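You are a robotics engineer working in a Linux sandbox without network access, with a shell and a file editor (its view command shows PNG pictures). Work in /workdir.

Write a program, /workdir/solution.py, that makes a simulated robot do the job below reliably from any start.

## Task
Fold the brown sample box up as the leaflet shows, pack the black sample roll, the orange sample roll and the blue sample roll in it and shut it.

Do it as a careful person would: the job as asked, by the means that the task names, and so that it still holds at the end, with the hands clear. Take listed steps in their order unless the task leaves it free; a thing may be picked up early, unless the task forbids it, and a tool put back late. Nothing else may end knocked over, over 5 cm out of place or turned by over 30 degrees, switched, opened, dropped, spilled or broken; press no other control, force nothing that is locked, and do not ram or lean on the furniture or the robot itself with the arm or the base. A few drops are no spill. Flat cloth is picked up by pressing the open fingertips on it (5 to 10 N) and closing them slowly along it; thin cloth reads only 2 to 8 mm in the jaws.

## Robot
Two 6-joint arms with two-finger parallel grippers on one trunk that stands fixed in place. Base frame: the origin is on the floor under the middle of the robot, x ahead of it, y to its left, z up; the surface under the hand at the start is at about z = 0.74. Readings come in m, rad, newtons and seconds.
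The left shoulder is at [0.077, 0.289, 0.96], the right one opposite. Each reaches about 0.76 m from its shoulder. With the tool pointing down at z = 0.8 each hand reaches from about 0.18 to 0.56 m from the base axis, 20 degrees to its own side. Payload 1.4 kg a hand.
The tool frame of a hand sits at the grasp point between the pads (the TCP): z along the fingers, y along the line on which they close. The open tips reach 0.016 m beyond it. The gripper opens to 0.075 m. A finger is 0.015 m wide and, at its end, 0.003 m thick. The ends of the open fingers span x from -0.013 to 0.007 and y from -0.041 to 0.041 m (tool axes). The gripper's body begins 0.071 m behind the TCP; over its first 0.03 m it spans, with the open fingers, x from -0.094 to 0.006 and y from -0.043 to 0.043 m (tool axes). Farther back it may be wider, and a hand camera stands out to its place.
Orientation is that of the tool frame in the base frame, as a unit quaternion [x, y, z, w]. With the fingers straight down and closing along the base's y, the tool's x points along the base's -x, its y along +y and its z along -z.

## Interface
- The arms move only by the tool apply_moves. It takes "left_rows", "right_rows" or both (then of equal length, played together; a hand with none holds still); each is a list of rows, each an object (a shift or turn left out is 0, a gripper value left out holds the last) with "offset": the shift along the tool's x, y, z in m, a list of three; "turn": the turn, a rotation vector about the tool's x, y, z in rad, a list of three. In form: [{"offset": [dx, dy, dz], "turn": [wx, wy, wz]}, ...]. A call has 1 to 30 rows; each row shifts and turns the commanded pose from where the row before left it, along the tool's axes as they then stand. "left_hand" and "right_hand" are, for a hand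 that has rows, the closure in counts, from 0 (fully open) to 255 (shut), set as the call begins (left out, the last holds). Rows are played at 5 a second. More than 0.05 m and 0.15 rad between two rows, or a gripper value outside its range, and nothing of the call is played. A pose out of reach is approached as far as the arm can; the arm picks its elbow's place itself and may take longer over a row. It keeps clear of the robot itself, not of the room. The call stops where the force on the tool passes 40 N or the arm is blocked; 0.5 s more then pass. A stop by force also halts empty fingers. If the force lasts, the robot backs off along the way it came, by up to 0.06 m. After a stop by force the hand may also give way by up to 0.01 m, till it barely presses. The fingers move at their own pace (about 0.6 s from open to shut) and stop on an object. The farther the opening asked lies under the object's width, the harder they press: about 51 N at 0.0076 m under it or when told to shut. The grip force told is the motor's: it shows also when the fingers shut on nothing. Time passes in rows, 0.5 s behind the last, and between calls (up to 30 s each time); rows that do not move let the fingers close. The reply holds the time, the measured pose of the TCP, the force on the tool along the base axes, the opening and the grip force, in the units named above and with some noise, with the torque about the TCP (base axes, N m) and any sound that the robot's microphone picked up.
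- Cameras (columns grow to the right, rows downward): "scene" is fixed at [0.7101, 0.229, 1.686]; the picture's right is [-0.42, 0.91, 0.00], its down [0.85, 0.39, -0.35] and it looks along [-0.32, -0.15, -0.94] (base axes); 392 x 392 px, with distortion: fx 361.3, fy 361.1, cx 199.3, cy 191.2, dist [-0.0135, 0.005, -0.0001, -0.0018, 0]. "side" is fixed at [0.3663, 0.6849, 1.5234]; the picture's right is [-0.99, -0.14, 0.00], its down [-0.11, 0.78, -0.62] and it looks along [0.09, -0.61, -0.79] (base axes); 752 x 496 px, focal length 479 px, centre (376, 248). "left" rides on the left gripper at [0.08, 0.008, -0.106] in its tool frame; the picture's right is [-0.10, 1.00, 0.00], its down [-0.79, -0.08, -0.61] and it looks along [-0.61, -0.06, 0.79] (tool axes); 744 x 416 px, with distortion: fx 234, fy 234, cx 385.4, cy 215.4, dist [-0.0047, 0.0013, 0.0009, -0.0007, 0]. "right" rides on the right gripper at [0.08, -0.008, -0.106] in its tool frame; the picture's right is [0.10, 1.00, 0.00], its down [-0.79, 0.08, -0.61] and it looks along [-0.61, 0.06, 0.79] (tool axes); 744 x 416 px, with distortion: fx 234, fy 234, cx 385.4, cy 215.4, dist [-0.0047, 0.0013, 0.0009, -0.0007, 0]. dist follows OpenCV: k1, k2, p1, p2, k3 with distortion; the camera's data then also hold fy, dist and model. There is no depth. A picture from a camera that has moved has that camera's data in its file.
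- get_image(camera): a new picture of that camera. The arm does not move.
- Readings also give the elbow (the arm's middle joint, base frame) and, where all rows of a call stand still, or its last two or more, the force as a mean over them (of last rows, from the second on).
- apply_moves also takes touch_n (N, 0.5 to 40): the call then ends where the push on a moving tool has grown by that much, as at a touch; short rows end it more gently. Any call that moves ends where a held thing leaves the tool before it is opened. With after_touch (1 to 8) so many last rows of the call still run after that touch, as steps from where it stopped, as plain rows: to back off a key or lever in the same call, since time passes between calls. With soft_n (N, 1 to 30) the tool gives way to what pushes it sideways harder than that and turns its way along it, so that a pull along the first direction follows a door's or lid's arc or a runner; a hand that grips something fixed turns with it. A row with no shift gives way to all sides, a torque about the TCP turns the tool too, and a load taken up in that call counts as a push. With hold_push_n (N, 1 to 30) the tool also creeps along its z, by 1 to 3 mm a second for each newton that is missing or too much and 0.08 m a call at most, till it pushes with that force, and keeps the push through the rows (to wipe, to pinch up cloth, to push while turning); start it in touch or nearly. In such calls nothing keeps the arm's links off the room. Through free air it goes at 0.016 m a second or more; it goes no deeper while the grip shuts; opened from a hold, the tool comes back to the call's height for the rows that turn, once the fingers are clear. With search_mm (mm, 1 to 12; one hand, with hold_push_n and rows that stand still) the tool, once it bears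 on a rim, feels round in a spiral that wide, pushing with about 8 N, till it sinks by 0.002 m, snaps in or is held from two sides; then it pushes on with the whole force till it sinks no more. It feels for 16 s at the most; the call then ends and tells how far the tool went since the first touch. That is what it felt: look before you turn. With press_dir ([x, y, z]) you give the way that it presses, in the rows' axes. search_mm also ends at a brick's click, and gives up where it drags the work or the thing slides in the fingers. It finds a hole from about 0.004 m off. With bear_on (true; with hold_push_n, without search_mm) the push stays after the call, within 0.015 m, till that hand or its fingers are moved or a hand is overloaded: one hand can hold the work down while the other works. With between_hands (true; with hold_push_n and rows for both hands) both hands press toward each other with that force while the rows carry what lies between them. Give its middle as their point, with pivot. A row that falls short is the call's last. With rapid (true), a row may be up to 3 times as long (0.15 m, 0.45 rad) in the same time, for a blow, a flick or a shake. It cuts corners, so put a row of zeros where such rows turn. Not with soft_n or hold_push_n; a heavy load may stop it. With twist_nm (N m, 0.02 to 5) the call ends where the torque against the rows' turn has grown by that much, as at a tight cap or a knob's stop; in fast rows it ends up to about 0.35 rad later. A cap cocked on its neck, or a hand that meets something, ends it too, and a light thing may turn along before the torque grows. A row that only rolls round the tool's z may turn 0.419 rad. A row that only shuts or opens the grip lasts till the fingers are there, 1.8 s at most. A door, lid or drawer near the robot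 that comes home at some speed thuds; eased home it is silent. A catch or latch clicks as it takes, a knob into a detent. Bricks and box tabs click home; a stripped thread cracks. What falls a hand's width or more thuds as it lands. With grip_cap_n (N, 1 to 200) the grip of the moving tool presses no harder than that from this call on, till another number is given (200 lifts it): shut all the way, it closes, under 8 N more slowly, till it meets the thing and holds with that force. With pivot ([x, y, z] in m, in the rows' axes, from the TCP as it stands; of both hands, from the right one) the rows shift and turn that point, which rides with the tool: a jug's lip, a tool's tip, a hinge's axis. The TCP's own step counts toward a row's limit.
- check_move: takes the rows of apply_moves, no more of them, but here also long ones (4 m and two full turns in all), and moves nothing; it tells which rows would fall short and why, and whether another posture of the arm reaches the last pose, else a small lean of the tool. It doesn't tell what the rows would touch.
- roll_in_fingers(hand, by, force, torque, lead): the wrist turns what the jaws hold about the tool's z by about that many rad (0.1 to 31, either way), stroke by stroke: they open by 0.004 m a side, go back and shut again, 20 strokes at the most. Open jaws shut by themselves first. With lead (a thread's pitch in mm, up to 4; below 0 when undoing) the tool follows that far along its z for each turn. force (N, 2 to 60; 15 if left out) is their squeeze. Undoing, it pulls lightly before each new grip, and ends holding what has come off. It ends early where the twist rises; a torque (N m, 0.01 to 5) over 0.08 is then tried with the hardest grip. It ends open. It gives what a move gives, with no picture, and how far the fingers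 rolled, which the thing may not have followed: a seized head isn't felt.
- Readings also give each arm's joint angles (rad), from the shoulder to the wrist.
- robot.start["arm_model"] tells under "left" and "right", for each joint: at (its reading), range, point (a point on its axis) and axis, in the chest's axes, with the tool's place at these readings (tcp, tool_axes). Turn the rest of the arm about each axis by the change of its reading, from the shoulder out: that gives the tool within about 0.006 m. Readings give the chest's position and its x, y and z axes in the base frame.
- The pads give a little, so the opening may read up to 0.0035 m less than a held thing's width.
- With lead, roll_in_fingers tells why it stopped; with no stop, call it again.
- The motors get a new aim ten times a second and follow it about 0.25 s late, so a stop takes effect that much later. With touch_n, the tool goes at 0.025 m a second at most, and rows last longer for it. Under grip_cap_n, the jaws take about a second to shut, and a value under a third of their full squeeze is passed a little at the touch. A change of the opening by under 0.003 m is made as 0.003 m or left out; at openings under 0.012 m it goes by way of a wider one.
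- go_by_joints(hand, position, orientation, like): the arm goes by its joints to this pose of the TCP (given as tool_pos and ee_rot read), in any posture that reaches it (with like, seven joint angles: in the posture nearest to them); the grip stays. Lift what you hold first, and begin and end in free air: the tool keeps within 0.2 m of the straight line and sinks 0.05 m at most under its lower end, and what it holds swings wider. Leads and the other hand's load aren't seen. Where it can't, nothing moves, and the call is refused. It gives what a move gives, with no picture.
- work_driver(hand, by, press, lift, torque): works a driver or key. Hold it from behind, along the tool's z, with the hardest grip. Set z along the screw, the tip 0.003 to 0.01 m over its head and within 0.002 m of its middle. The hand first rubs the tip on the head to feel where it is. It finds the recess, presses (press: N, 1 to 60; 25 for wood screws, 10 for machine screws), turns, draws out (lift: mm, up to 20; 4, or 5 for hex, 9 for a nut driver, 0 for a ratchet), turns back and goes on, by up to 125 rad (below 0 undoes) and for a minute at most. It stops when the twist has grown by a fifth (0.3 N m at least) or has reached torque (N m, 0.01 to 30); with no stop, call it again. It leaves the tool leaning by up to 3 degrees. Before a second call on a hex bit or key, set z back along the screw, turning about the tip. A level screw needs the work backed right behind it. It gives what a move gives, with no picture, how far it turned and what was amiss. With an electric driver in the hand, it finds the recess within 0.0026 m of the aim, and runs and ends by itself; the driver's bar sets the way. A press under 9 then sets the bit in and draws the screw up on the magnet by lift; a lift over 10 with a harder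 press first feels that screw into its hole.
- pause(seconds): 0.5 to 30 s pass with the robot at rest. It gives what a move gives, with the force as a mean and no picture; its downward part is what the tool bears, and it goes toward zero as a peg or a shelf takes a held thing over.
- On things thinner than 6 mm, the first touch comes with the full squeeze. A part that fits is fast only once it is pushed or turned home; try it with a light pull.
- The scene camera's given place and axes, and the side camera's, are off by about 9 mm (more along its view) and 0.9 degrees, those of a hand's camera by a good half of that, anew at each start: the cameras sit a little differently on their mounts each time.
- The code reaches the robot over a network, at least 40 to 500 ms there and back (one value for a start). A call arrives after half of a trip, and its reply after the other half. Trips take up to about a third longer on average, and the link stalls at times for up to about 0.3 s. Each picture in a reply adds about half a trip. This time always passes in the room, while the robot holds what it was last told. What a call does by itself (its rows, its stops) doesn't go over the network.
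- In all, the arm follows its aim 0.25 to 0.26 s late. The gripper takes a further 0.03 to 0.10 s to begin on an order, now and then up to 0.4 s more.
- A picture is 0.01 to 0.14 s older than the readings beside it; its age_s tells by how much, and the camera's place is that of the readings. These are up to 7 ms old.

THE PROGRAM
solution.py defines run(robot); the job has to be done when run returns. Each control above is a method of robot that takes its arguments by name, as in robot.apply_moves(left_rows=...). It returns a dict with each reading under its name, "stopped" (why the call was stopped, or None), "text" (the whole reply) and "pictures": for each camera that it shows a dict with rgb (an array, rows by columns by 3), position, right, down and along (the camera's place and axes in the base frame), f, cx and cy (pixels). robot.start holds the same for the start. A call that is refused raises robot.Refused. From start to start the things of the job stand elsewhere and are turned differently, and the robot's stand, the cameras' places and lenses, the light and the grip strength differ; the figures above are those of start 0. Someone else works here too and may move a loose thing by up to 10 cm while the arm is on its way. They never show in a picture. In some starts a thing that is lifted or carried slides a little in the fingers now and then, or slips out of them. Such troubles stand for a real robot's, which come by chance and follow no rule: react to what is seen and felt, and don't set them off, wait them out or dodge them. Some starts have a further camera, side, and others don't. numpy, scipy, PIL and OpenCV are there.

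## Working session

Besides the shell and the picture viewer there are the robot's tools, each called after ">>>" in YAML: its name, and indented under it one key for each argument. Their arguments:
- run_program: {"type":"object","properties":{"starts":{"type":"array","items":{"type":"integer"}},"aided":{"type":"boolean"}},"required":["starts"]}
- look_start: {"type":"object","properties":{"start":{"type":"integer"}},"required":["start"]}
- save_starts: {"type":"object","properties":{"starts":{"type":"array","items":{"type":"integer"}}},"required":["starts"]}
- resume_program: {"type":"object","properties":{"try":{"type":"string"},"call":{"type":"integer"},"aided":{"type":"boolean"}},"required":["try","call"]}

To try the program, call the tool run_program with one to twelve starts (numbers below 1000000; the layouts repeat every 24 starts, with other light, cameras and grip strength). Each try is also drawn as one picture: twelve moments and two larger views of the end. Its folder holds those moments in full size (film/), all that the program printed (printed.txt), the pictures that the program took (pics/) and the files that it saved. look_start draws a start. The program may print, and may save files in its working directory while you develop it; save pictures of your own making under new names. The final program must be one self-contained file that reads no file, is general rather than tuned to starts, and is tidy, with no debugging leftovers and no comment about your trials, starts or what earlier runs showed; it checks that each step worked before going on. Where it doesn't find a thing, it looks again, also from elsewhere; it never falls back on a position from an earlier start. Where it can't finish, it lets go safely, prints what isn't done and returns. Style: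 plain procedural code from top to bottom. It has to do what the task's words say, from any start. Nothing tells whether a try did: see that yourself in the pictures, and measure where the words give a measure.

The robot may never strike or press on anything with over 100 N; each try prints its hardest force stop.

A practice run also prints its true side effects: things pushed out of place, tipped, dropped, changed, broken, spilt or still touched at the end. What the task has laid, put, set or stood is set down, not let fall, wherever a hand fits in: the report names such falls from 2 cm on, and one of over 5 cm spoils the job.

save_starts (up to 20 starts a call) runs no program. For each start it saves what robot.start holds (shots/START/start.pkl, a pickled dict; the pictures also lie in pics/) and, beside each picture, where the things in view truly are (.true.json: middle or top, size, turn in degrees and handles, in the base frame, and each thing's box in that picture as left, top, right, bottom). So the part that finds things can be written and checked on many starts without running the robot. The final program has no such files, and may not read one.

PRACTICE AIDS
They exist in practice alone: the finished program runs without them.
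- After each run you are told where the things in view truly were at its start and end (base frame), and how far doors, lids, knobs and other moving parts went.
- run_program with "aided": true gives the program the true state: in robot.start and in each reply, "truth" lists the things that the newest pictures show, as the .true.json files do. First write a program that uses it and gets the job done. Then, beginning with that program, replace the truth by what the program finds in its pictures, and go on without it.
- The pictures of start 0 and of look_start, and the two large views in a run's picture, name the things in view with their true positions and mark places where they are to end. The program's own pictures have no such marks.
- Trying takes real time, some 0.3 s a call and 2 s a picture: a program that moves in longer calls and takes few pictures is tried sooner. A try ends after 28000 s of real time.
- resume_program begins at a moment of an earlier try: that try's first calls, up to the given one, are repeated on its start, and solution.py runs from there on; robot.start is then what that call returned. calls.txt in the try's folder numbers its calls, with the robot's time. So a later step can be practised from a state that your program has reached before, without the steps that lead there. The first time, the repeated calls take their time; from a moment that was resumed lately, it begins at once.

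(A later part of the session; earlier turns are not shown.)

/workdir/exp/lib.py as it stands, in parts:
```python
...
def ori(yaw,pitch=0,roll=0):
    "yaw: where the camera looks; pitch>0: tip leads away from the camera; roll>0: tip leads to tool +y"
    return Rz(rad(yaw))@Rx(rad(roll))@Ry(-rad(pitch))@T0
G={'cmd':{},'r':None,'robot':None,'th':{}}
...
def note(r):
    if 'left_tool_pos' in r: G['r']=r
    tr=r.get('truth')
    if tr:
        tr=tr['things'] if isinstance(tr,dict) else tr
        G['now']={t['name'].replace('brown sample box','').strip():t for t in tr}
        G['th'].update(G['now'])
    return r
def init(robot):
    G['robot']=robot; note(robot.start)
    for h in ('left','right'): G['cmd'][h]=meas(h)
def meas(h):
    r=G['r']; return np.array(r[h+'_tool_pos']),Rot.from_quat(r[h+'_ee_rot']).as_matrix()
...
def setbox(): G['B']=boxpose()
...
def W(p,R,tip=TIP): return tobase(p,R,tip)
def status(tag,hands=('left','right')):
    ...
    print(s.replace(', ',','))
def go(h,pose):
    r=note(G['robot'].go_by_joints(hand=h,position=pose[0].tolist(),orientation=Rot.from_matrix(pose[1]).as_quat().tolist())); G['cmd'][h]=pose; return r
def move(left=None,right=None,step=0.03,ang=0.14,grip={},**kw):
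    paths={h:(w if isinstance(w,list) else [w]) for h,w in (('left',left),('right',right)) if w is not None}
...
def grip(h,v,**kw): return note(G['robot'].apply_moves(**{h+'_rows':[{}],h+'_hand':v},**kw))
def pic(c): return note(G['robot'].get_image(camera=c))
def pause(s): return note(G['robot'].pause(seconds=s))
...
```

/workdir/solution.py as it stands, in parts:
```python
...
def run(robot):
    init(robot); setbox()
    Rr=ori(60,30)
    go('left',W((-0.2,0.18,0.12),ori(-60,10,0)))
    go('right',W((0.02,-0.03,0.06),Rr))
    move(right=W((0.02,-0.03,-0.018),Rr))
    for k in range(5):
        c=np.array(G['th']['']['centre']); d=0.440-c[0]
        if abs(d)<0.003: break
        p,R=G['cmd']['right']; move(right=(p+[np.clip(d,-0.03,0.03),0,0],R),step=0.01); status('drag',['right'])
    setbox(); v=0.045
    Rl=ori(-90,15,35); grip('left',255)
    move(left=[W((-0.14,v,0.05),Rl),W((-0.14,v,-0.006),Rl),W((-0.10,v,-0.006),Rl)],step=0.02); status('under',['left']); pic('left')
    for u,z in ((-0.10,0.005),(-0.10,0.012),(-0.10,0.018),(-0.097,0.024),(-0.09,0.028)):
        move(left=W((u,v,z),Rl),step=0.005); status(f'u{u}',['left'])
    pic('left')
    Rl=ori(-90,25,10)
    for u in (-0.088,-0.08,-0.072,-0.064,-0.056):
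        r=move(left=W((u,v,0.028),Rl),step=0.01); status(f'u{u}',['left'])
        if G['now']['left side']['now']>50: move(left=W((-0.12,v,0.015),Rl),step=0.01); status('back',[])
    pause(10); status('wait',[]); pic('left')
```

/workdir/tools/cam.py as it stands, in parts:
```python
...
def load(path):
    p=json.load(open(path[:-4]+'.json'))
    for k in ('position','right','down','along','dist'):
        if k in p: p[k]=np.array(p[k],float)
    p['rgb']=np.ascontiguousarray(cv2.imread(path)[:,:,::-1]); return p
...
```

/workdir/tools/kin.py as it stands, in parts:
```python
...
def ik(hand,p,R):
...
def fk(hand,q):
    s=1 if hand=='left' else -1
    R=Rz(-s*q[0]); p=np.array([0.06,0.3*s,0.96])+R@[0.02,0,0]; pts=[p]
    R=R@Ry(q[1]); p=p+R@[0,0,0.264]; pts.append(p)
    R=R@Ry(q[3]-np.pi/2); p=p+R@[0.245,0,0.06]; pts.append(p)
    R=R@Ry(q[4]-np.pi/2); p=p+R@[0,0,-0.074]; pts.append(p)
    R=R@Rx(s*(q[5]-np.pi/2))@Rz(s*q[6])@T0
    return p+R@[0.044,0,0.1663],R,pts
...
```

View /workdir/v/a.png

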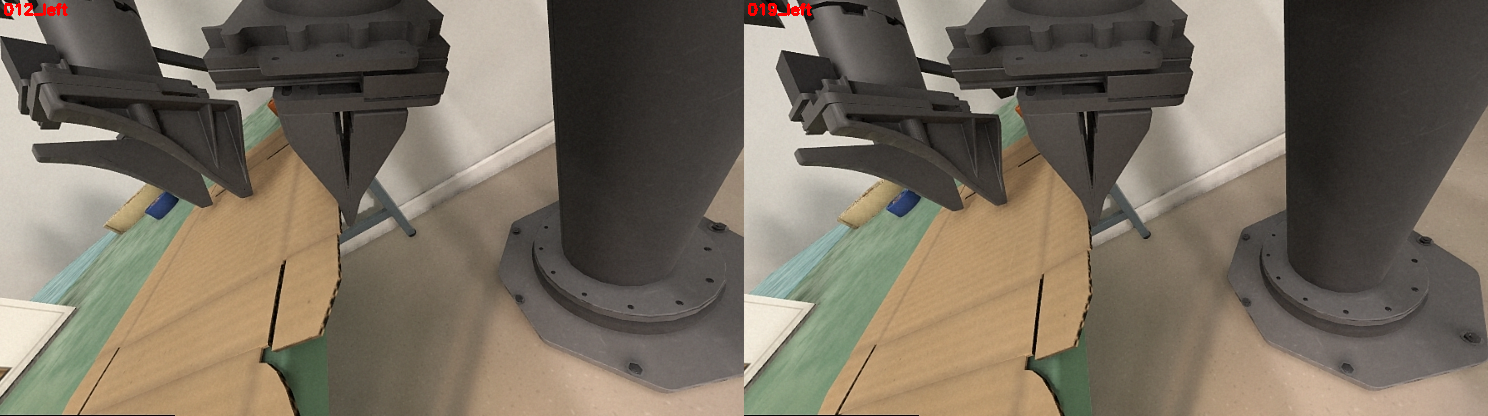

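```bash
cd /workdir
python3 - <<'E'
s=open('/workdir/exp/lib.py').read()
s=s.replace("    if 'left_tool_pos' in r: G['r']=r\n","    if 'left_tool_pos' in r:\n        G['r']=r\n        import pickle\n        with open('log.pkl','ab') as f: pickle.dump(({k:v for k,v in r.items() if k!='pictures'},dict(G['cmd'])),f)\n")
s=s.replace("def go(h,pose):\n    r=note(","def go(h,pose):\n    G['cmd'][h]=pose\n    r=note(")
open('/workdir/exp/lib.py','w').write(s)
E
cat > exp/e2.py <<'E'
def run(robot):
    init(robot); setbox()
    Rr=ori(60,30)
    go('left',W((-0.2,0.18,0.12),ori(-60,10,0)))
    go('right',W((0.02,-0.03,0.06),Rr))
    move(right=W((0.02,-0.03,-0.018),Rr))
    for k in range(5):
        c=np.array(G['th']['']['centre']); d=0.432-c[0]
        if abs(d)<0.004: break
        p,R=G['cmd']['right']; move(right=(p+[np.clip(d,-0.03,0.03),0,0],R),step=0.01)
    p,R=meas('right'); move(right=[(p,R),(p+[0,0,0.03],R)]); setbox(); Rr=ori(75,25)
    move(right=[W((-0.005,-0.02,0.03),Rr),W((-0.005,-0.02,0.0),Rr),W((-0.012,-0.025,-0.04),Rr)],step=0.01); status('hold',['right'])
    setbox(); v=0.05
    Rl=ori(-90,15,50); grip('left',255)
    move(left=[W((-0.145,v,0.05),Rl),W((-0.145,v,-0.018),Rl),W((-0.10,v,-0.018),Rl)],step=0.02); status('under',['left'])
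    for u,z in ((-0.09,0.0),(-0.085,0.01),(-0.08,0.02),(-0.075,0.03),(-0.07,0.04)):
        move(left=W((u,v,z),Rl),step=0.005); status(f'u{u}',['left'])
    pic('left')
    Rl=ori(-90,25,25)
    for u in (-0.07,-0.055,-0.04,-0.025,-0.01):
        r=move(left=W((u,v,0.03),Rl),step=0.01); status(f'u{u}',['left'])
        if G['now']['left side']['now']>40: move(left=W((-0.12,v,0.015),Rl),step=0.01); status('back',[])
    pause(10); status('wait',[]); pic('left')
E
cat exp/lib.py exp/e2.py > solution.py; python3 tools/dry.py 14; rm -f log.pkl
```

```text
dry ok 25 calls
```

>>> run_program:
  starts: [14]
  aided: true

```text
start 14: the program ran to its end; ended at 46 s after 25 calls; force stops 0; side effects: sample box is still touched; picture: runs/017_start14/film.png
truly, at the start (base frame, m): brown sample box middle [0.496, 0.073, 0.741], turned 6.0 degrees; black sample roll middle [0.59, -0.169, 0.752], turned 157.0 degrees; brown sample box inside top [0.496, 0.075, 0.743], turned 6.0 degrees; orange sample roll middle [0.405, -0.171, 0.752], turned -105.0 degrees; blue sample roll middle [0.697, -0.119, 0.752], turned -163.0 degrees; brown sample box left back ear middle [0.385, 0.167, 0.741], turned to 0.0 degrees (shut 90.0, open 0.0); brown sample box left side middle [0.396, 0.063, 0.741], turned to 0.0 degrees (shut 90.0, open 0.0); brown sample box left front ear middle [0.406, -0.043, 0.741], turned to 0.0 degrees (shut 90.0, open 0.0); brown sample box left lid wing middle [0.384, 0.272, 0.741], turned to 0.0 degrees (shut 90.0, open 0.0); brown sample box inner wall middle [0.511, -0.077, 0.741], turned to 0.0 degrees (shut 90.0, open 0.0); brown sample box wall top middle [0.508, -0.055, 0.741], turned to 0.0 degrees (shut 90.0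, open 0.0); brown sample box back wall middle [0.485, 0.178, 0.741], turned to -0.0 degrees (shut 90.0, open 0.0); brown sample box front wall middle [0.506, -0.032, 0.741], turned to -0.0 degrees (shut 90.0, open 0.0); brown sample box lid middle [0.475, 0.278, 0.741], turned to 0.0 degrees (shut 90.0, open 0.0); brown sample box lid flap middle [0.466, 0.374, 0.741], turned to 0.0 degrees (shut 90.0, open 0.0); brown sample box right back ear middle [0.585, 0.187, 0.741], turned to 0.0 degrees (shut 90.0, open 0.0)
truly, at the end (base frame, m): brown sample box middle [0.433, 0.088, 0.741], turned -1.0 degrees; black sample roll middle [0.59, -0.169, 0.752], turned 157.0 degrees; brown sample box inside top [0.433, 0.089, 0.743], turned -1.0 degrees; orange sample roll middle [0.405, -0.171, 0.752], turned -105.0 degrees; blue sample roll middle [0.697, -0.119, 0.752], turned -163.0 degrees; brown sample box front wall middle [0.431, -0.018, 0.742], turned to 0.0 degrees (shut 90.0, open 0.0); brown sample box wall top middle [0.43, -0.04, 0.742], turned to -0.0 degrees (shut 90.0, open 0.0); brown sample box left side middle [0.332, 0.09, 0.742], turned to 0.0 degrees (shut 90.0, open 0.0); brown sample box right side middle [0.534, 0.086, 0.742], turned to 0.0 degrees (shut 90.0, open 0.0); brown sample box left back ear middle [0.335, 0.195, 0.742], turned to 0.0 degrees (shut 90.0, open 0.0); brown sample box inner wall middle [0.43, -0.062, 0.742], turned to -0.0 degrees (shut 90.0, open 0.0); brown sample box left front ear middle [0.33, -0.017, 0.742], turned to 0.0 degrees (shut 90.0, open 0.0); brown sample box back wall middle [0.435, 0.193, 0.741], turned to 0.0 degrees (shut 90.0, open 0.0); brown sample box right front ear middle [0.531, -0.021, 0.742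], turned to 0.0 degrees (shut 90.0, open 0.0); brown sample box right back ear middle [0.535, 0.191, 0.742], turned to 0.0 degrees (shut 90.0, open 0.0); brown sample box left lid wing middle [0.346, 0.299, 0.742], turned to 0.0 degrees (shut 90.0, open 0.0)
truly, parts that move: brown sample box left back ear turns from 90 (shut) to 0 (open) degrees: 0 at the start, 0 to 0 on the way, 0 at the end; brown sample box left side turns from 90 (shut) to 0 (open) degrees: 0 at the start, 0 to 0 on the way, 0 at the end; brown sample box left front ear turns from 90 (shut) to 0 (open) degrees: 0 at the start, 0 to 0 on the way, 0 at the end; brown sample box left lid wing turns from 90 (shut) to 0 (open) degrees: 0 at the start, 0 to 0 on the way, 0 at the end; brown sample box inner wall turns from 90 (shut) to 0 (open) degrees: 0 at the start, 0 to 0 on the way, -0 at the end; brown sample box wall top turns from 90 (shut) to 0 (open) degrees: 0 at the start, 0 to 0 on the way, -0 at the end; brown sample box back wall turns from 90 (shut) to 0 (open) degrees: -0 at the start, -0 to -0 on the way, 0 at the end; brown sample box front wall turns from 90 (shut) to 0 (open) degrees: -0 at the start, -0 to -0 on the way, 0 at the end
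hold       t16 R[-2,-18,5] e[10,7,45] F[-2,-4,18]  box[0,0,1],-1,0
   | left hand out of reach, approached as far as the arm can: row 9 (row 9: the arm would meet the robot's body; short by 0.015 m and 0.0 rad)
under      t20 L[-145,51,50] e[-45,1,68] F[1,1,1]  box[0,1,1],-1,0
u-0.09     t22 L[-135,54,65] e[-45,4,65] F[0,-1,-5]  box[0,1,1],-1,0
u-0.085    t23 L[-130,53,76] e[-45,3,66] F[-1,0,-1]  box[0,1,1],-1,0
u-0.08     t25 L[-124,53,85] e[-44,3,66] F[-1,0,-1]  box[0,1,1],-1,0
u-0.075    t26 L[-119,54,95] e[-44,4,65] F[-1,0,-1]  box[0,1,1],-1,0
u-0.07     t28 L[-114,52,105] e[-44,2,65] F[-1,0,0]  box[1,1,1],-1,0
u-0.07     t30 L[-115,52,96] e[-45,2,66] F[-4,2,0]  box[1,1,1],-1,0
u-0.055    t31 L[-98,53,96] e[-43,3,66] F[-2,0,0]  box[1,1,1],-1,0
u-0.04     t32 L[-83,54,96] e[-43,4,66] F[-4,1,0]  box[1,1,1],-1,0
u-0.025    t33 L[-69,53,96] e[-44,3,66] F[-1,0,0]  box[1,1,1],-1,0
u-0.01     t34 L[-54,53,96] e[-44,3,66] F[-6,2,0]  box[1,1,1],-1,0
wait       t45  box[1,2,1],-1,0
```

```bash
cd /workdir; python3 - <<'E'
s=open('/workdir/exp/e2.py').read()
s=s.replace("Rl=ori(-90,15,50)","Rl=ori(-90,15,35)").replace("W((-0.145,v,-0.018),Rl),W((-0.10,v,-0.018),Rl)","W((-0.14,v,-0.012),Rl),W((-0.09,v,-0.012),Rl)").replace("((-0.09,0.0),(-0.085,0.01),(-0.08,0.02),(-0.075,0.03),(-0.07,0.04))","((-0.08,0.0),(-0.075,0.01),(-0.07,0.02),(-0.065,0.03),(-0.06,0.04))").replace("ori(-90,25,25)","ori(-90,25,20)")
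open('/workdir/exp/e2.py','w').write(s)
E
cat exp/lib.py exp/e2.py > solution.py
```

```text
(no output)
```

>>> run_program:
  starts: [14]
  aided: true

```text
start 14: the program ran to its end; ended at 47 s after 25 calls; force stops 0; side effects: sample box is still touched; picture: runs/018_start14/film.png
truly, at the start (base frame, m): brown sample box middle [0.496, 0.073, 0.741], turned 6.0 degrees; black sample roll middle [0.59, -0.169, 0.752], turned 157.0 degrees; brown sample box inside top [0.496, 0.075, 0.743], turned 6.0 degrees; orange sample roll middle [0.405, -0.171, 0.752], turned -105.0 degrees; blue sample roll middle [0.697, -0.119, 0.752], turned -163.0 degrees; brown sample box left back ear middle [0.385, 0.167, 0.741], turned to 0.0 degrees (shut 90.0, open 0.0); brown sample box left side middle [0.396, 0.063, 0.741], turned to 0.0 degrees (shut 90.0, open 0.0); brown sample box left front ear middle [0.406, -0.043, 0.741], turned to 0.0 degrees (shut 90.0, open 0.0); brown sample box left lid wing middle [0.384, 0.272, 0.741], turned to 0.0 degrees (shut 90.0, open 0.0); brown sample box inner wall middle [0.511, -0.077, 0.741], turned to 0.0 degrees (shut 90.0, open 0.0); brown sample box wall top middle [0.508, -0.055, 0.741], turned to 0.0 degrees (shut 90.0, open 0.0); brown sample box back wall middle [0.485, 0.178, 0.741], turned to -0.0 degrees (shut 90.0, open 0.0); brown sample box front wall middle [0.506, -0.032, 0.741], turned to -0.0 degrees (shut 90.0, open 0.0); brown sample box lid middle [0.475, 0.278, 0.741], turned to 0.0 degrees (shut 90.0, open 0.0); brown sample box lid flap middle [0.466, 0.374, 0.741], turned to 0.0 degrees (shut 90.0, open 0.0); brown sample box right back ear middle [0.585, 0.187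, 0.741], turned to 0.0 degrees (shut 90.0, open 0.0)
truly, at the end (base frame, m): brown sample box middle [0.459, 0.091, 0.741], turned -10.0 degrees; black sample roll middle [0.59, -0.169, 0.752], turned 157.0 degrees; brown sample box inside top [0.459, 0.093, 0.743], turned -10.0 degrees; orange sample roll middle [0.405, -0.171, 0.752], turned -105.0 degrees; blue sample roll middle [0.697, -0.119, 0.752], turned -163.0 degrees; brown sample box left side middle [0.359, 0.108, 0.742], turned to 0.7 degrees (shut 90.0, open 0.0); brown sample box left back ear middle [0.378, 0.212, 0.742], turned to 0.1 degrees (shut 90.0, open 0.0); brown sample box front wall middle [0.441, -0.013, 0.742], turned to 0.0 degrees (shut 90.0, open 0.0); brown sample box wall top middle [0.437, -0.035, 0.742], turned to -0.0 degrees (shut 90.0, open 0.0); brown sample box back wall middle [0.477, 0.195, 0.742], turned to 0.0 degrees (shut 90.0, open 0.0); brown sample box right side middle [0.558, 0.074, 0.742], turned to 0.0 degrees (shut 90.0, open 0.0); brown sample box left front ear middle [0.342, 0.003, 0.742], turned to 0.0 degrees (shut 90.0, open 0.0); brown sample box inner wall middle [0.433, -0.057, 0.742], turned to -0.0 degrees (shut 90.0, open 0.0); brown sample box right front ear middle [0.539, -0.031, 0.742], turned to 0.0 degrees (shut 90.0, open 0.0); brown sample box right back ear middle [0.575, 0.178, 0.742], turned to 0.0 degrees (shut 90.0, open 0.0); brown sample box left lid wing middle [0.404, 0.313, 0.742], turned to 0.0 degrees (shut 90.0, open 0.0)
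truly, parts that move: brown sample box left back ear turns from 90 (shut) to 0 (open) degrees: 0 at the start, 0 to 0.1 on the way, 0.1 at the end; brown sample box left side turns from 90 (shut) to 0 (open) degrees: 0 at the start, -3.7 to 8.3 on the way, 0.7 at the end; brown sample box left front ear turns from 90 (shut) to 0 (open) degrees: 0 at the start, 0 to 0 on the way, 0 at the end; brown sample box left lid wing turns from 90 (shut) to 0 (open) degrees: 0 at the start, 0 to 0 on the way, 0 at the end; brown sample box inner wall turns from 90 (shut) to 0 (open) degrees: 0 at the start, 0 to 0 on the way, -0 at the end; brown sample box wall top turns from 90 (shut) to 0 (open) degrees: 0 at the start, 0 to 0 on the way, -0 at the end; brown sample box back wall turns from 90 (shut) to 0 (open) degrees: -0 at the start, -0 to -0 on the way, 0 at the end; brown sample box front wall turns from 90 (shut) to 0 (open) degrees: -0 at the start, -0 to -0 on the way, 0 at the end
hold       t16 R[-3,-17,5] e[9,7,45] F[-2,-4,18]  box[1,0,1],-1,0
under      t21 L[-106,56,-21] e[-15,6,-8] F[-5,1,0] LS-4 box[6,4,2],-3,0
u-0.08     t23 L[-102,60,-18] e[-21,10,-17] F[-2,1,-3] LS1 box[9,5,1],-4,0
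u-0.075    t24 L[-98,64,-8] e[-22,14,-17] F[-2,1,-5] LS6 box[12,6,1],-5,0
u-0.07     t26 L[-96,66,-2] e[-25,15,-21] F[-2,1,-5] LS8 box[14,7,1],-6,0
u-0.065    t27 L[-94,69,7] e[-27,18,-22] F[-3,1,-7] LS8 box[17,8,1],-8,0
u-0.06     t28 L[-68,52,34] e[-7,2,-6] F[0,-1,1] LS1 box[19,8,1],-9,0
u-0.07     t30 L[-71,50,32] e[-1,0,1] F[-1,0,2] LS1 box[19,8,1],-9,0
u-0.055    t32 L[-55,50,31] e[-1,0,1] F[-5,0,-1] LS1 box[19,8,1],-9,0
u-0.04     t33 L[-46,50,30] e[-6,0,0] F[-4,1,2] LS1 box[19,8,1],-9,0
u-0.025    t34 L[-43,50,30] e[-18,1,0] F[-5,3,7] LS1 box[20,8,1],-9,0
u-0.01     t35 L[-37,48,30] e[-26,-2,0] F[-13,4,9] LS1 box[25,5,1],-10,0
wait       t46 LS1 box[26,5,1],-10,0
```

```bash
cd /workdir; cat >> tools/kin.py <<'E'
def jac(hand,q):
    p,R,_=fk(hand,q); J=np.zeros((6,6))
    for c,j in enumerate((0,1,3,4,5,6)):
        d=np.array(q,float); d[j]+=1e-6; p2,R2,_=fk(hand,d)
        J[:3,c]=(p2-p)/1e-6; J[3:,c]=Rot.from_matrix(R2@R.T).as_rotvec()/1e-6
    return J
def readlog(path):
    import pickle; out=[]
    with open(path,'rb') as f:
        while True:
            try: out.append(pickle.load(f))
            except EOFError: return out
E
python3 - <<'E'
import sys,glob; sys.path.insert(0,'/workdir/tools')
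from kin import *
np.set_printoptions(precision=2,suppress=True,linewidth=200)
L=readlog(glob.glob('/workdir/runs/018*/log.pkl')[0]); idx=[0,1,3,4,5,6]
D=[];T=[]
for n,(r,cmd) in enumerate(L):
    for h in cmd:
        q=np.array(r[h+'_joint angles']); dq=(ik(h,*cmd[h])[0]-q)[idx]
        tau=-jac(h,q).T@np.r_[r[h+'_contact_force'],r[h+'_moment']]
        if n<22: D.append(dq);T.append(tau)
        if (h=='left' and 10<n<19) or (h=='right' and n in(4,5,6,9,10,15)): print(n,h,np.degrees(dq),tau,r[h+'_contact_force'],r[h+'_moment'])
D=np.array(D);T=np.array(T)
for j in range(6):
    k=D[:,j]@T[:,j]/(D[:,j]@D[:,j]); print(j,k,np.std(T[:,j]-k*D[:,j]))
E
```

```text
4 right [ 0.89  1.52  1.92  2.62 -0.13  0.31] [ 0.74  3.46  3.02  1.45 -0.03  0.12] [4.5, 1.7, 4.7] [0.08, 0.11, 0.05]
5 right [ 0.71  1.36  1.95  3.37 -0.1   0.13] [ 1.4   2.44  2.98  1.58 -0.3   0.13] [6.8, 2.3, 2.4] [0.01, 0.22, 0.01]
6 right [ 0.68  1.64  1.31  4.   -0.01  0.08] [ 1.09  1.93  2.19  1.1  -0.26  0.05] [4.4, 1.3, 2.3] [0.03, 0.11, -0.05]
9 right [ 0.07 -0.46  0.15 -0.15 -0.11 -0.01] [-0.47 -0.92 -1.07 -0.51  0.12 -0.05] [-2.1, -0.7, -1.3] [0.03, -0.07, -0.01]
10 right [ 0.29  4.7   2.23 -5.12  0.41 -0.17] [ 0.6   7.55  3.14 -0.28  0.38 -0.03] [-1.9, -4.1, 17.7] [-0.03, 0.48, 0.22]
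11 left [-0.12 -0.11  0.16 -0.12 -0.09 -0.08] [ 0.14  0.1   0.09 -0.02 -0.06 -0.01] [0.1, 0.5, 0.5] [-0.03, 0.01, 0.02]
12 left [-0.77 -0.12 -0.93 -2.26  0.35 -1.03] [-0.36 -0.92 -1.94 -0.82  0.15 -0.22] [-4.9, 1.3, -0.1] [-0.05, -0.13, 0.05]
13 left [ 0.05 -1.18 -1.   -2.97  1.84 -0.95] [ 0.03 -1.51 -1.68 -0.9   0.22 -0.2 ] [-2.1, 1.3, -3.3] [-0.04, 0.09, 0.0]
14 left [ 0.12 -1.13 -1.19 -3.38  1.   -0.91] [-0.09 -1.81 -1.83 -0.92  0.34 -0.24] [-2.3, 0.9, -5.0] [-0.1, -0.04, 0.0]
15 left [-0.12 -1.45 -1.29 -3.9   0.69 -0.9 ] [ 0.1  -1.93 -2.03 -1.02  0.19 -0.16] [-2.0, 1.5, -5.1] [0.0, -0.03, -0.02]
15 right [ 0.35  4.35  1.94 -0.48  0.7  -0.29] [ 0.58  5.63  2.89  0.35  0.3  -0.04] [0.2, -1.7, 12.1] [-0.02, 0.46, 0.14]
16 left [-0.01 -1.34 -1.47 -4.59  0.56 -0.88] [-0.07 -2.46 -2.49 -1.17  0.39 -0.32] [-2.7, 0.9, -7.2] [-0.06, -0.09, 0.06]
17 left [-0.27 -0.22 -0.06 -1.69  0.45 -0.61] [-0.21  0.17  0.17  0.04  0.11 -0.01] [-0.2, -0.6, 0.7] [0.01, 0.1, 0.0]
18 left [-0.36  0.53 -0.6   0.69 -0.49 -0.51] [-0.04  0.62  0.26  0.05 -0.04  0.03] [-0.7, 0.2, 2.5] [0.09, 0.01, 0.01]
0 73.40166959036712 0.3364629215307982
1 79.06089690509185 0.6593163737595151
2 80.90484310805526 0.7259083261379008
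3 10.293595784660619 0.5429673821785398
4 15.153723240627663 0.1523492763901433
5 11.630393870193876 0.07100196380974783
```

```bash
cd /workdir; ls; cat exp/lib.py
```

```text
exp
pics
runs
shots
solution.py
start0
tools
v
import numpy as np, cv2, time
from scipy.spatial.transform import Rotation as Rot
np.set_printoptions(precision=4,suppress=True,linewidth=200)
T0=np.diag([-1.,1,-1]); Z0=0.74
def Rx(a): c,s=np.cos(a),np.sin(a); return np.array([[1,0,0],[0,c,-s],[0,s,c]])
def Ry(a): c,s=np.cos(a),np.sin(a); return np.array([[c,0,s],[0,1,0],[-s,0,c]])
def Rz(a): c,s=np.cos(a),np.sin(a); return np.array([[c,-s,0],[s,c,0],[0,0,1]])
rad=np.radians
def ori(yaw,pitch=0,roll=0):
    "yaw: where the camera looks; pitch>0: tip leads away from the camera; roll>0: tip leads to tool +y"
    return Rz(rad(yaw))@Rx(rad(roll))@Ry(-rad(pitch))@T0
G={'cmd':{},'r':None,'robot':None,'th':{}}
SH={'left side':'LS','right side':'RS','left front ear':'LFE','right front ear':'RFE','left back ear':'LBE','right back ear':'RBE','front wall':'FW','wall top':'WT','inner wall':'IW','back wall':'BW','lid':'LID','lid flap':'FL','left lid wing':'LW','right lid wing':'RW'}
def note(r):
    if 'left_tool_pos' in r:
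        G['r']=r
        import pickle
        with open('log.pkl','ab') as f: pickle.dump(({k:v for k,v in r.items() if k!='pictures'},dict(G['cmd'])),f)
    tr=r.get('truth')
    if tr:
        tr=tr['things'] if isinstance(tr,dict) else tr
        G['now']={t['name'].replace('brown sample box','').strip():t for t in tr}
        G['th'].update(G['now'])
    return r
def init(robot):
    G['robot']=robot; note(robot.start)
    for h in ('left','right'): G['cmd'][h]=meas(h)
def meas(h):
    r=G['r']; return np.array(r[h+'_tool_pos']),Rot.from_quat(r[h+'_ee_rot']).as_matrix()
def boxpose():
    th=G['th']; c=np.array(th['']['centre'][:2]); a=rad(th['']['yaw'])
    return np.r_[c,Z0],Rz(a)
def setbox(): G['B']=boxpose()
def tobase(p,R,tip):
    c,B=G['B']; R=B@R; return c+B@np.array(p,float)-R@np.array(tip,float),R
TIP=(0,0,0.016)
def W(p,R,tip=TIP): return tobase(p,R,tip)
def status(tag,hands=('left','right')):
    r=G['r']; c,B=G['B']; s=f"{tag:10s} t{r['t']:.0f} "
    for h in hands:
        p,R=meas(h); e=B.T@(p-G['cmd'][h][0]); q=B.T@(p+R@np.array(TIP)-c)
        s+=f"{h[0].upper()}{np.round(q*1000).astype(int).tolist()} e{np.round(e*1000).astype(int).tolist()} F{np.round(B.T@r[h+'_contact_force']).astype(int).tolist()} "
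    n=G.get('now',{})
    s+=' '.join(f"{SH[k]}{n[k]['now']:.0f}" for k in SH if k in n and abs(n[k]['now'])>0.6)
    if '' in n: s+=f" box{np.round(B.T@(np.array(n['']['centre'])-c)*1000).astype(int).tolist()},{n['']['yaw']:.0f},{n['']['tilt']}"
    if r['stopped']: s+=' STOP '+str(r['stopped'])[:90]
    for l in r['text'].split('\n'):
        if 'sound' in l or 'hear' in l: s+=' '+l
    print(s.replace(', ',','))
def go(h,pose):
    G['cmd'][h]=pose
    r=note(G['robot'].go_by_joints(hand=h,position=pose[0].tolist(),orientation=Rot.from_matrix(pose[1]).as_quat().tolist())); G['cmd'][h]=pose; return r
def move(left=None,right=None,step=0.03,ang=0.14,grip={},**kw):
    paths={h:(w if isinstance(w,list) else [w]) for h,w in (('left',left),('right',right)) if w is not None}
    n=max(len(w) for w in paths.values()); rows={h:[] for h in paths}
    for i in range(n):
        seg={h:(G['cmd'][h],w[min(i,len(w)-1)]) for h,w in paths.items()}
        k=max(int(np.ceil(max(np.linalg.norm(b[0]-a[0])/step,Rot.from_matrix(a[1].T@b[1]).magnitude()/ang,1e-6))) for a,b in seg.values())
        for h,(a,b) in seg.items():
            w=Rot.from_matrix(a[1].T@b[1]).as_rotvec()/k; R=a[1]
            for j in range(k):
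                rows[h].append({'offset':(R.T@(b[0]-a[0])/k).tolist(),'turn':w.tolist()}); R=R@Rot.from_rotvec(w).as_matrix()
            G['cmd'][h]=b
    m=len(next(iter(rows.values())))
    for i in range(0,m,30):
        a={h+'_rows':rows[h][i:i+30] for h in rows}; a.update({h+'_hand':v for h,v in grip.items()})
        r=note(G['robot'].apply_moves(**a,**kw))
        ex=[l for l in r['text'].split('\n') if not l.startswith(('left_','right_','chest','t:','stopped')) and 'allow a turn' not in l and 'stops so far' not in l]
        if ex: print('   |',' / '.join(ex)[:300])
        if r['stopped']:
            if 'as much as' not in r['stopped']: print('STOPPED',r['stopped'][:75])
            for h in rows: G['cmd'][h]=meas(h)
            break
    return r
def grip(h,v,**kw): return note(G['robot'].apply_moves(**{h+'_rows':[{}],h+'_hand':v},**kw))
def pic(c): return note(G['robot'].get_image(camera=c))
def pause(s): return note(G['robot'].pause(seconds=s))
def extra(r): 
    print('   |',' / '.join(l for l in r['text'].split('\n') if not l.startswith(('left_','right_','chest','t:')))[:400])
def tipnow(h,tip=TIP):
    c,B=G['B']; p,R=meas(h); return B.T@(p+R@np.array(tip)-c)
def touch(h,d=(0,0,-0.03),n=3):
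    p,R=G['cmd'][h]; return move(**{h:(p+G['B'][1]@np.array(d),R)},step=0.002,touch_n=n)
```

```bash
cd /workdir; cat tools/kin.py; cat tools/mont.py; cat tools/dry.py; cat exp/e2.py; ls runs
```

```text
import numpy as np
from scipy.spatial.transform import Rotation as Rot
T0=np.diag([-1.,1,-1])
LO=np.array([-2.583,-1.536,0,0.035,-1.536,0.035,-2.059]);HI=np.array([3.019,2.059,0,3.054,1.536,3.107,2.059])
def Rx(a): c,s=np.cos(a),np.sin(a); return np.array([[1,0,0],[0,c,-s],[0,s,c]])
def Ry(a): c,s=np.cos(a),np.sin(a); return np.array([[c,0,s],[0,1,0],[-s,0,c]])
def Rz(a): c,s=np.cos(a),np.sin(a); return np.array([[c,-s,0],[s,c,0],[0,0,1]])
def ik(hand,p,R):
    s=1 if hand=='left' else -1
    W=np.asarray(p)+R@np.array([-0.044,0,-0.1663])-np.array([0.06,0.3*s,0.96])
    az=np.arctan2(W[1],W[0])
    M=Rz(-az)@R@T0
    a=np.arcsin(np.clip(-M[1,2],-1,1)); th=np.arctan2(M[0,2],M[2,2]); g=np.arctan2(M[1,0],M[1,1])
    r=np.hypot(W[0],W[1])-0.02+0.074*np.sin(th); z=W[2]+0.074*np.cos(th)
    d=np.hypot(r,z); L1=0.264; L2=np.hypot(0.245,0.06)
    c=(L1*L1+d*d-L2*L2)/(2*L1*d)
    q1=np.arctan2(r,z)-np.arccos(np.clip(c,-1,1))
    er,ez=r-L1*np.sin(q1),z-L1*np.cos(q1)
    f=np.arctan2(-ez,er)+np.arctan2(0.06,0.245)
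    q=np.array([-s*az,q1,0,f-q1+np.pi/2,th-f+np.pi/2,s*a+np.pi/2,s*g])
    m=np.delete(np.minimum(q-LO,HI-q),2).min()
    return q,m,L1+L2-d
def fk(hand,q):
    s=1 if hand=='left' else -1
    R=Rz(-s*q[0]); p=np.array([0.06,0.3*s,0.96])+R@[0.02,0,0]; pts=[p]
    R=R@Ry(q[1]); p=p+R@[0,0,0.264]; pts.append(p)
    R=R@Ry(q[3]-np.pi/2); p=p+R@[0.245,0,0.06]; pts.append(p)
    R=R@Ry(q[4]-np.pi/2); p=p+R@[0,0,-0.074]; pts.append(p)
    R=R@Rx(s*(q[5]-np.pi/2))@Rz(s*q[6])@T0
    return p+R@[0.044,0,0.1663],R,pts
if __name__=='__main__':
    np.set_printoptions(precision=3,suppress=True)
    print(ik('left',[0.3133,0.1139,0.9518],Rot.from_quat([0.002,1,-0.004,0]).as_matrix()))
    print(ik('right',[0.3117,-0.1187,0.9515],Rot.from_quat([-0.001,1,0.004,0.001]).as_matrix()))
    print(fk('right',[0.546,0.284,0.0,1.613,1.239,1.564,0.545])[0])
    for (x,y,z,p) in [(0.6,0.2,0.92,25),(0.65,0.15,0.85,25),(0.65,0.3,0.85,25),(0.7,0.15,0.9,45),(0.7,0.3,0.9,45),(0.62,0.3,0.82,15)]:
        print(ik('left',[x,y,z],Ry(-np.radians(p))@T0))
def jac(hand,q):
    p,R,_=fk(hand,q); J=np.zeros((6,6))
    for c,j in enumerate((0,1,3,4,5,6)):
        d=np.array(q,float); d[j]+=1e-6; p2,R2,_=fk(hand,d)
        J[:3,c]=(p2-p)/1e-6; J[3:,c]=Rot.from_matrix(R2@R.T).as_rotvec()/1e-6
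    return J
def readlog(path):
    import pickle; out=[]
    with open(path,'rb') as f:
        while True:
            try: out.append(pickle.load(f))
            except EOFError: return out
import cv2,glob,numpy as np,sys
# mont.py run [idx...] : montage of the program's pictures
d=sorted(glob.glob(f'/workdir/runs/{int(sys.argv[1]):03d}_*'))[0]
f=[x for x in sorted(glob.glob(d+'/pics/*.png')) if '/000_' not in x]
sc=1.0;cols=2;idx=[]
for a in sys.argv[2:]:
    if a.startswith('s'): sc=float(a[1:])
    elif a.startswith('c'): cols=int(a[1:])
    elif ':' in a: idx+=list(range(len(f)))[slice(*[int(t) if t else None for t in a.split(':')])]
    else: idx.append(int(a))
if idx: f=[f[i] for i in idx]
I=[]
for x in f:
    im=cv2.imread(x)
    if 'left' in x[-9:] or 'right' in x[-10:]: im=im[::-1,::-1]
    o=np.zeros((416,744,3),np.uint8); h,w=min(416,im.shape[0]),min(744,im.shape[1]); o[:h,:w]=im[-h:,:w]
    o=cv2.resize(o,None,fx=sc,fy=sc,interpolation=cv2.INTER_AREA if sc<1 else cv2.INTER_CUBIC)
    cv2.putText(o,x.split('/')[-1][:-4],(3,14),0,0.5,(0,0,255),2); I.append(o)
while len(I)%cols: I.append(0*I[0])
cv2.imwrite('/workdir/v/a.png',np.vstack([np.hstack(I[i:i+cols]) for i in range(0,len(I),cols)]))
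print(len(f))
"dry run of solution.py against a kinematic mock: reports poses near/out of reach"
import sys,pickle,json,glob,runpy,numpy as np,io,contextlib,traceback
sys.path.insert(0,'/workdir/tools')
from kin import ik
from scipy.spatial.transform import Rotation as Rot
class Refused(Exception): pass
class Mock:
    Refused=Refused
    def __init__(s,n):
        s.start=pickle.load(open(f'/workdir/shots/{n}/start.pkl','rb')); th={}
        for f in glob.glob(f'/workdir/shots/{n}/pics/*.true.json'):
            for t in json.load(open(f))['things']: th[t['name']]=t
        s.start['truth']=list(th.values())
        s.p={h:(np.array(s.start[h+'_tool_pos']),Rot.from_quat(s.start[h+'_ee_rot']).as_matrix()) for h in('left','right')}; s.n=0; s.seen=set()
    def rep(s):
        r=dict(s.start); s.n+=1
        for h,(p,R) in s.p.items(): r[h+'_tool_pos']=p.tolist(); r[h+'_ee_rot']=Rot.from_matrix(R).as_quat().tolist()
        return r
    def chk(s,h):
        q,m,d=ik(h,*s.p[h])
        if m<0.05 or d<0.008:
            ln=[f.lineno for f in traceback.extract_stack() if f.filename.endswith('solution.py')][0]
            if (ln,h) not in s.seen: s.seen.add((ln,h)); print('line',ln,h,s.p[h][0].round(3),q.round(2),'margin',round(m,2),'reach',round(d,3),file=sys.stderr)
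    def go_by_joints(s,hand,position,orientation,**k):
        s.p[hand]=(np.array(position),Rot.from_quat(orientation).as_matrix()); s.chk(hand); return s.rep()
    def apply_moves(s,**k):
        for h in s.p:
            for row in k.get(h+'_rows',[]):
                p,R=s.p[h]; s.p[h]=(p+R@np.array(row.get('offset',[0,0,0])),R@Rot.from_rotvec(row.get('turn',[0,0,0])).as_matrix()); s.chk(h)
        return s.rep()
    def get_image(s,**k): return s.rep()
    def pause(s,**k): return s.rep()
m=Mock(int(sys.argv[1]))
with contextlib.redirect_stdout(io.StringIO()): runpy.run_path('/workdir/solution.py')['run'](m)
print('dry ok',m.n,'calls')
def run(robot):
    init(robot); setbox()
    Rr=ori(60,30)
    go('left',W((-0.2,0.18,0.12),ori(-60,10,0)))
    go('right',W((0.02,-0.03,0.06),Rr))
    move(right=W((0.02,-0.03,-0.018),Rr))
    for k in range(5):
        c=np.array(G['th']['']['centre']); d=0.432-c[0]
        if abs(d)<0.004: break
        p,R=G['cmd']['right']; move(right=(p+[np.clip(d,-0.03,0.03),0,0],R),step=0.01)
    p,R=meas('right'); move(right=[(p,R),(p+[0,0,0.03],R)]); setbox(); Rr=ori(75,25)
    move(right=[W((-0.005,-0.02,0.03),Rr),W((-0.005,-0.02,0.0),Rr),W((-0.012,-0.025,-0.04),Rr)],step=0.01); status('hold',['right'])
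    setbox(); v=0.05
    Rl=ori(-90,15,35); grip('left',255)
    move(left=[W((-0.145,v,0.05),Rl),W((-0.14,v,-0.012),Rl),W((-0.09,v,-0.012),Rl)],step=0.02); status('under',['left'])
    for u,z in ((-0.08,0.0),(-0.075,0.01),(-0.07,0.02),(-0.065,0.03),(-0.06,0.04)):
        move(left=W((u,v,z),Rl),step=0.005); status(f'u{u}',['left'])
    pic('left')
    Rl=ori(-90,25,20)
    for u in (-0.07,-0.055,-0.04,-0.025,-0.01):
        r=move(left=W((u,v,0.03),Rl),step=0.01); status(f'u{u}',['left'])
        if G['now']['left side']['now']>40: move(left=W((-0.12,v,0.015),Rl),step=0.01); status('back',[])
    pause(10); status('wait',[]); pic('left')
003_start3
004_start3
005_start3
006_start3
007_start16
008_start16
009_start16
010_start16
011_start16
012_start16
013_start16
014_start16
015_start14
016_start14
017_start14
018_start14
```

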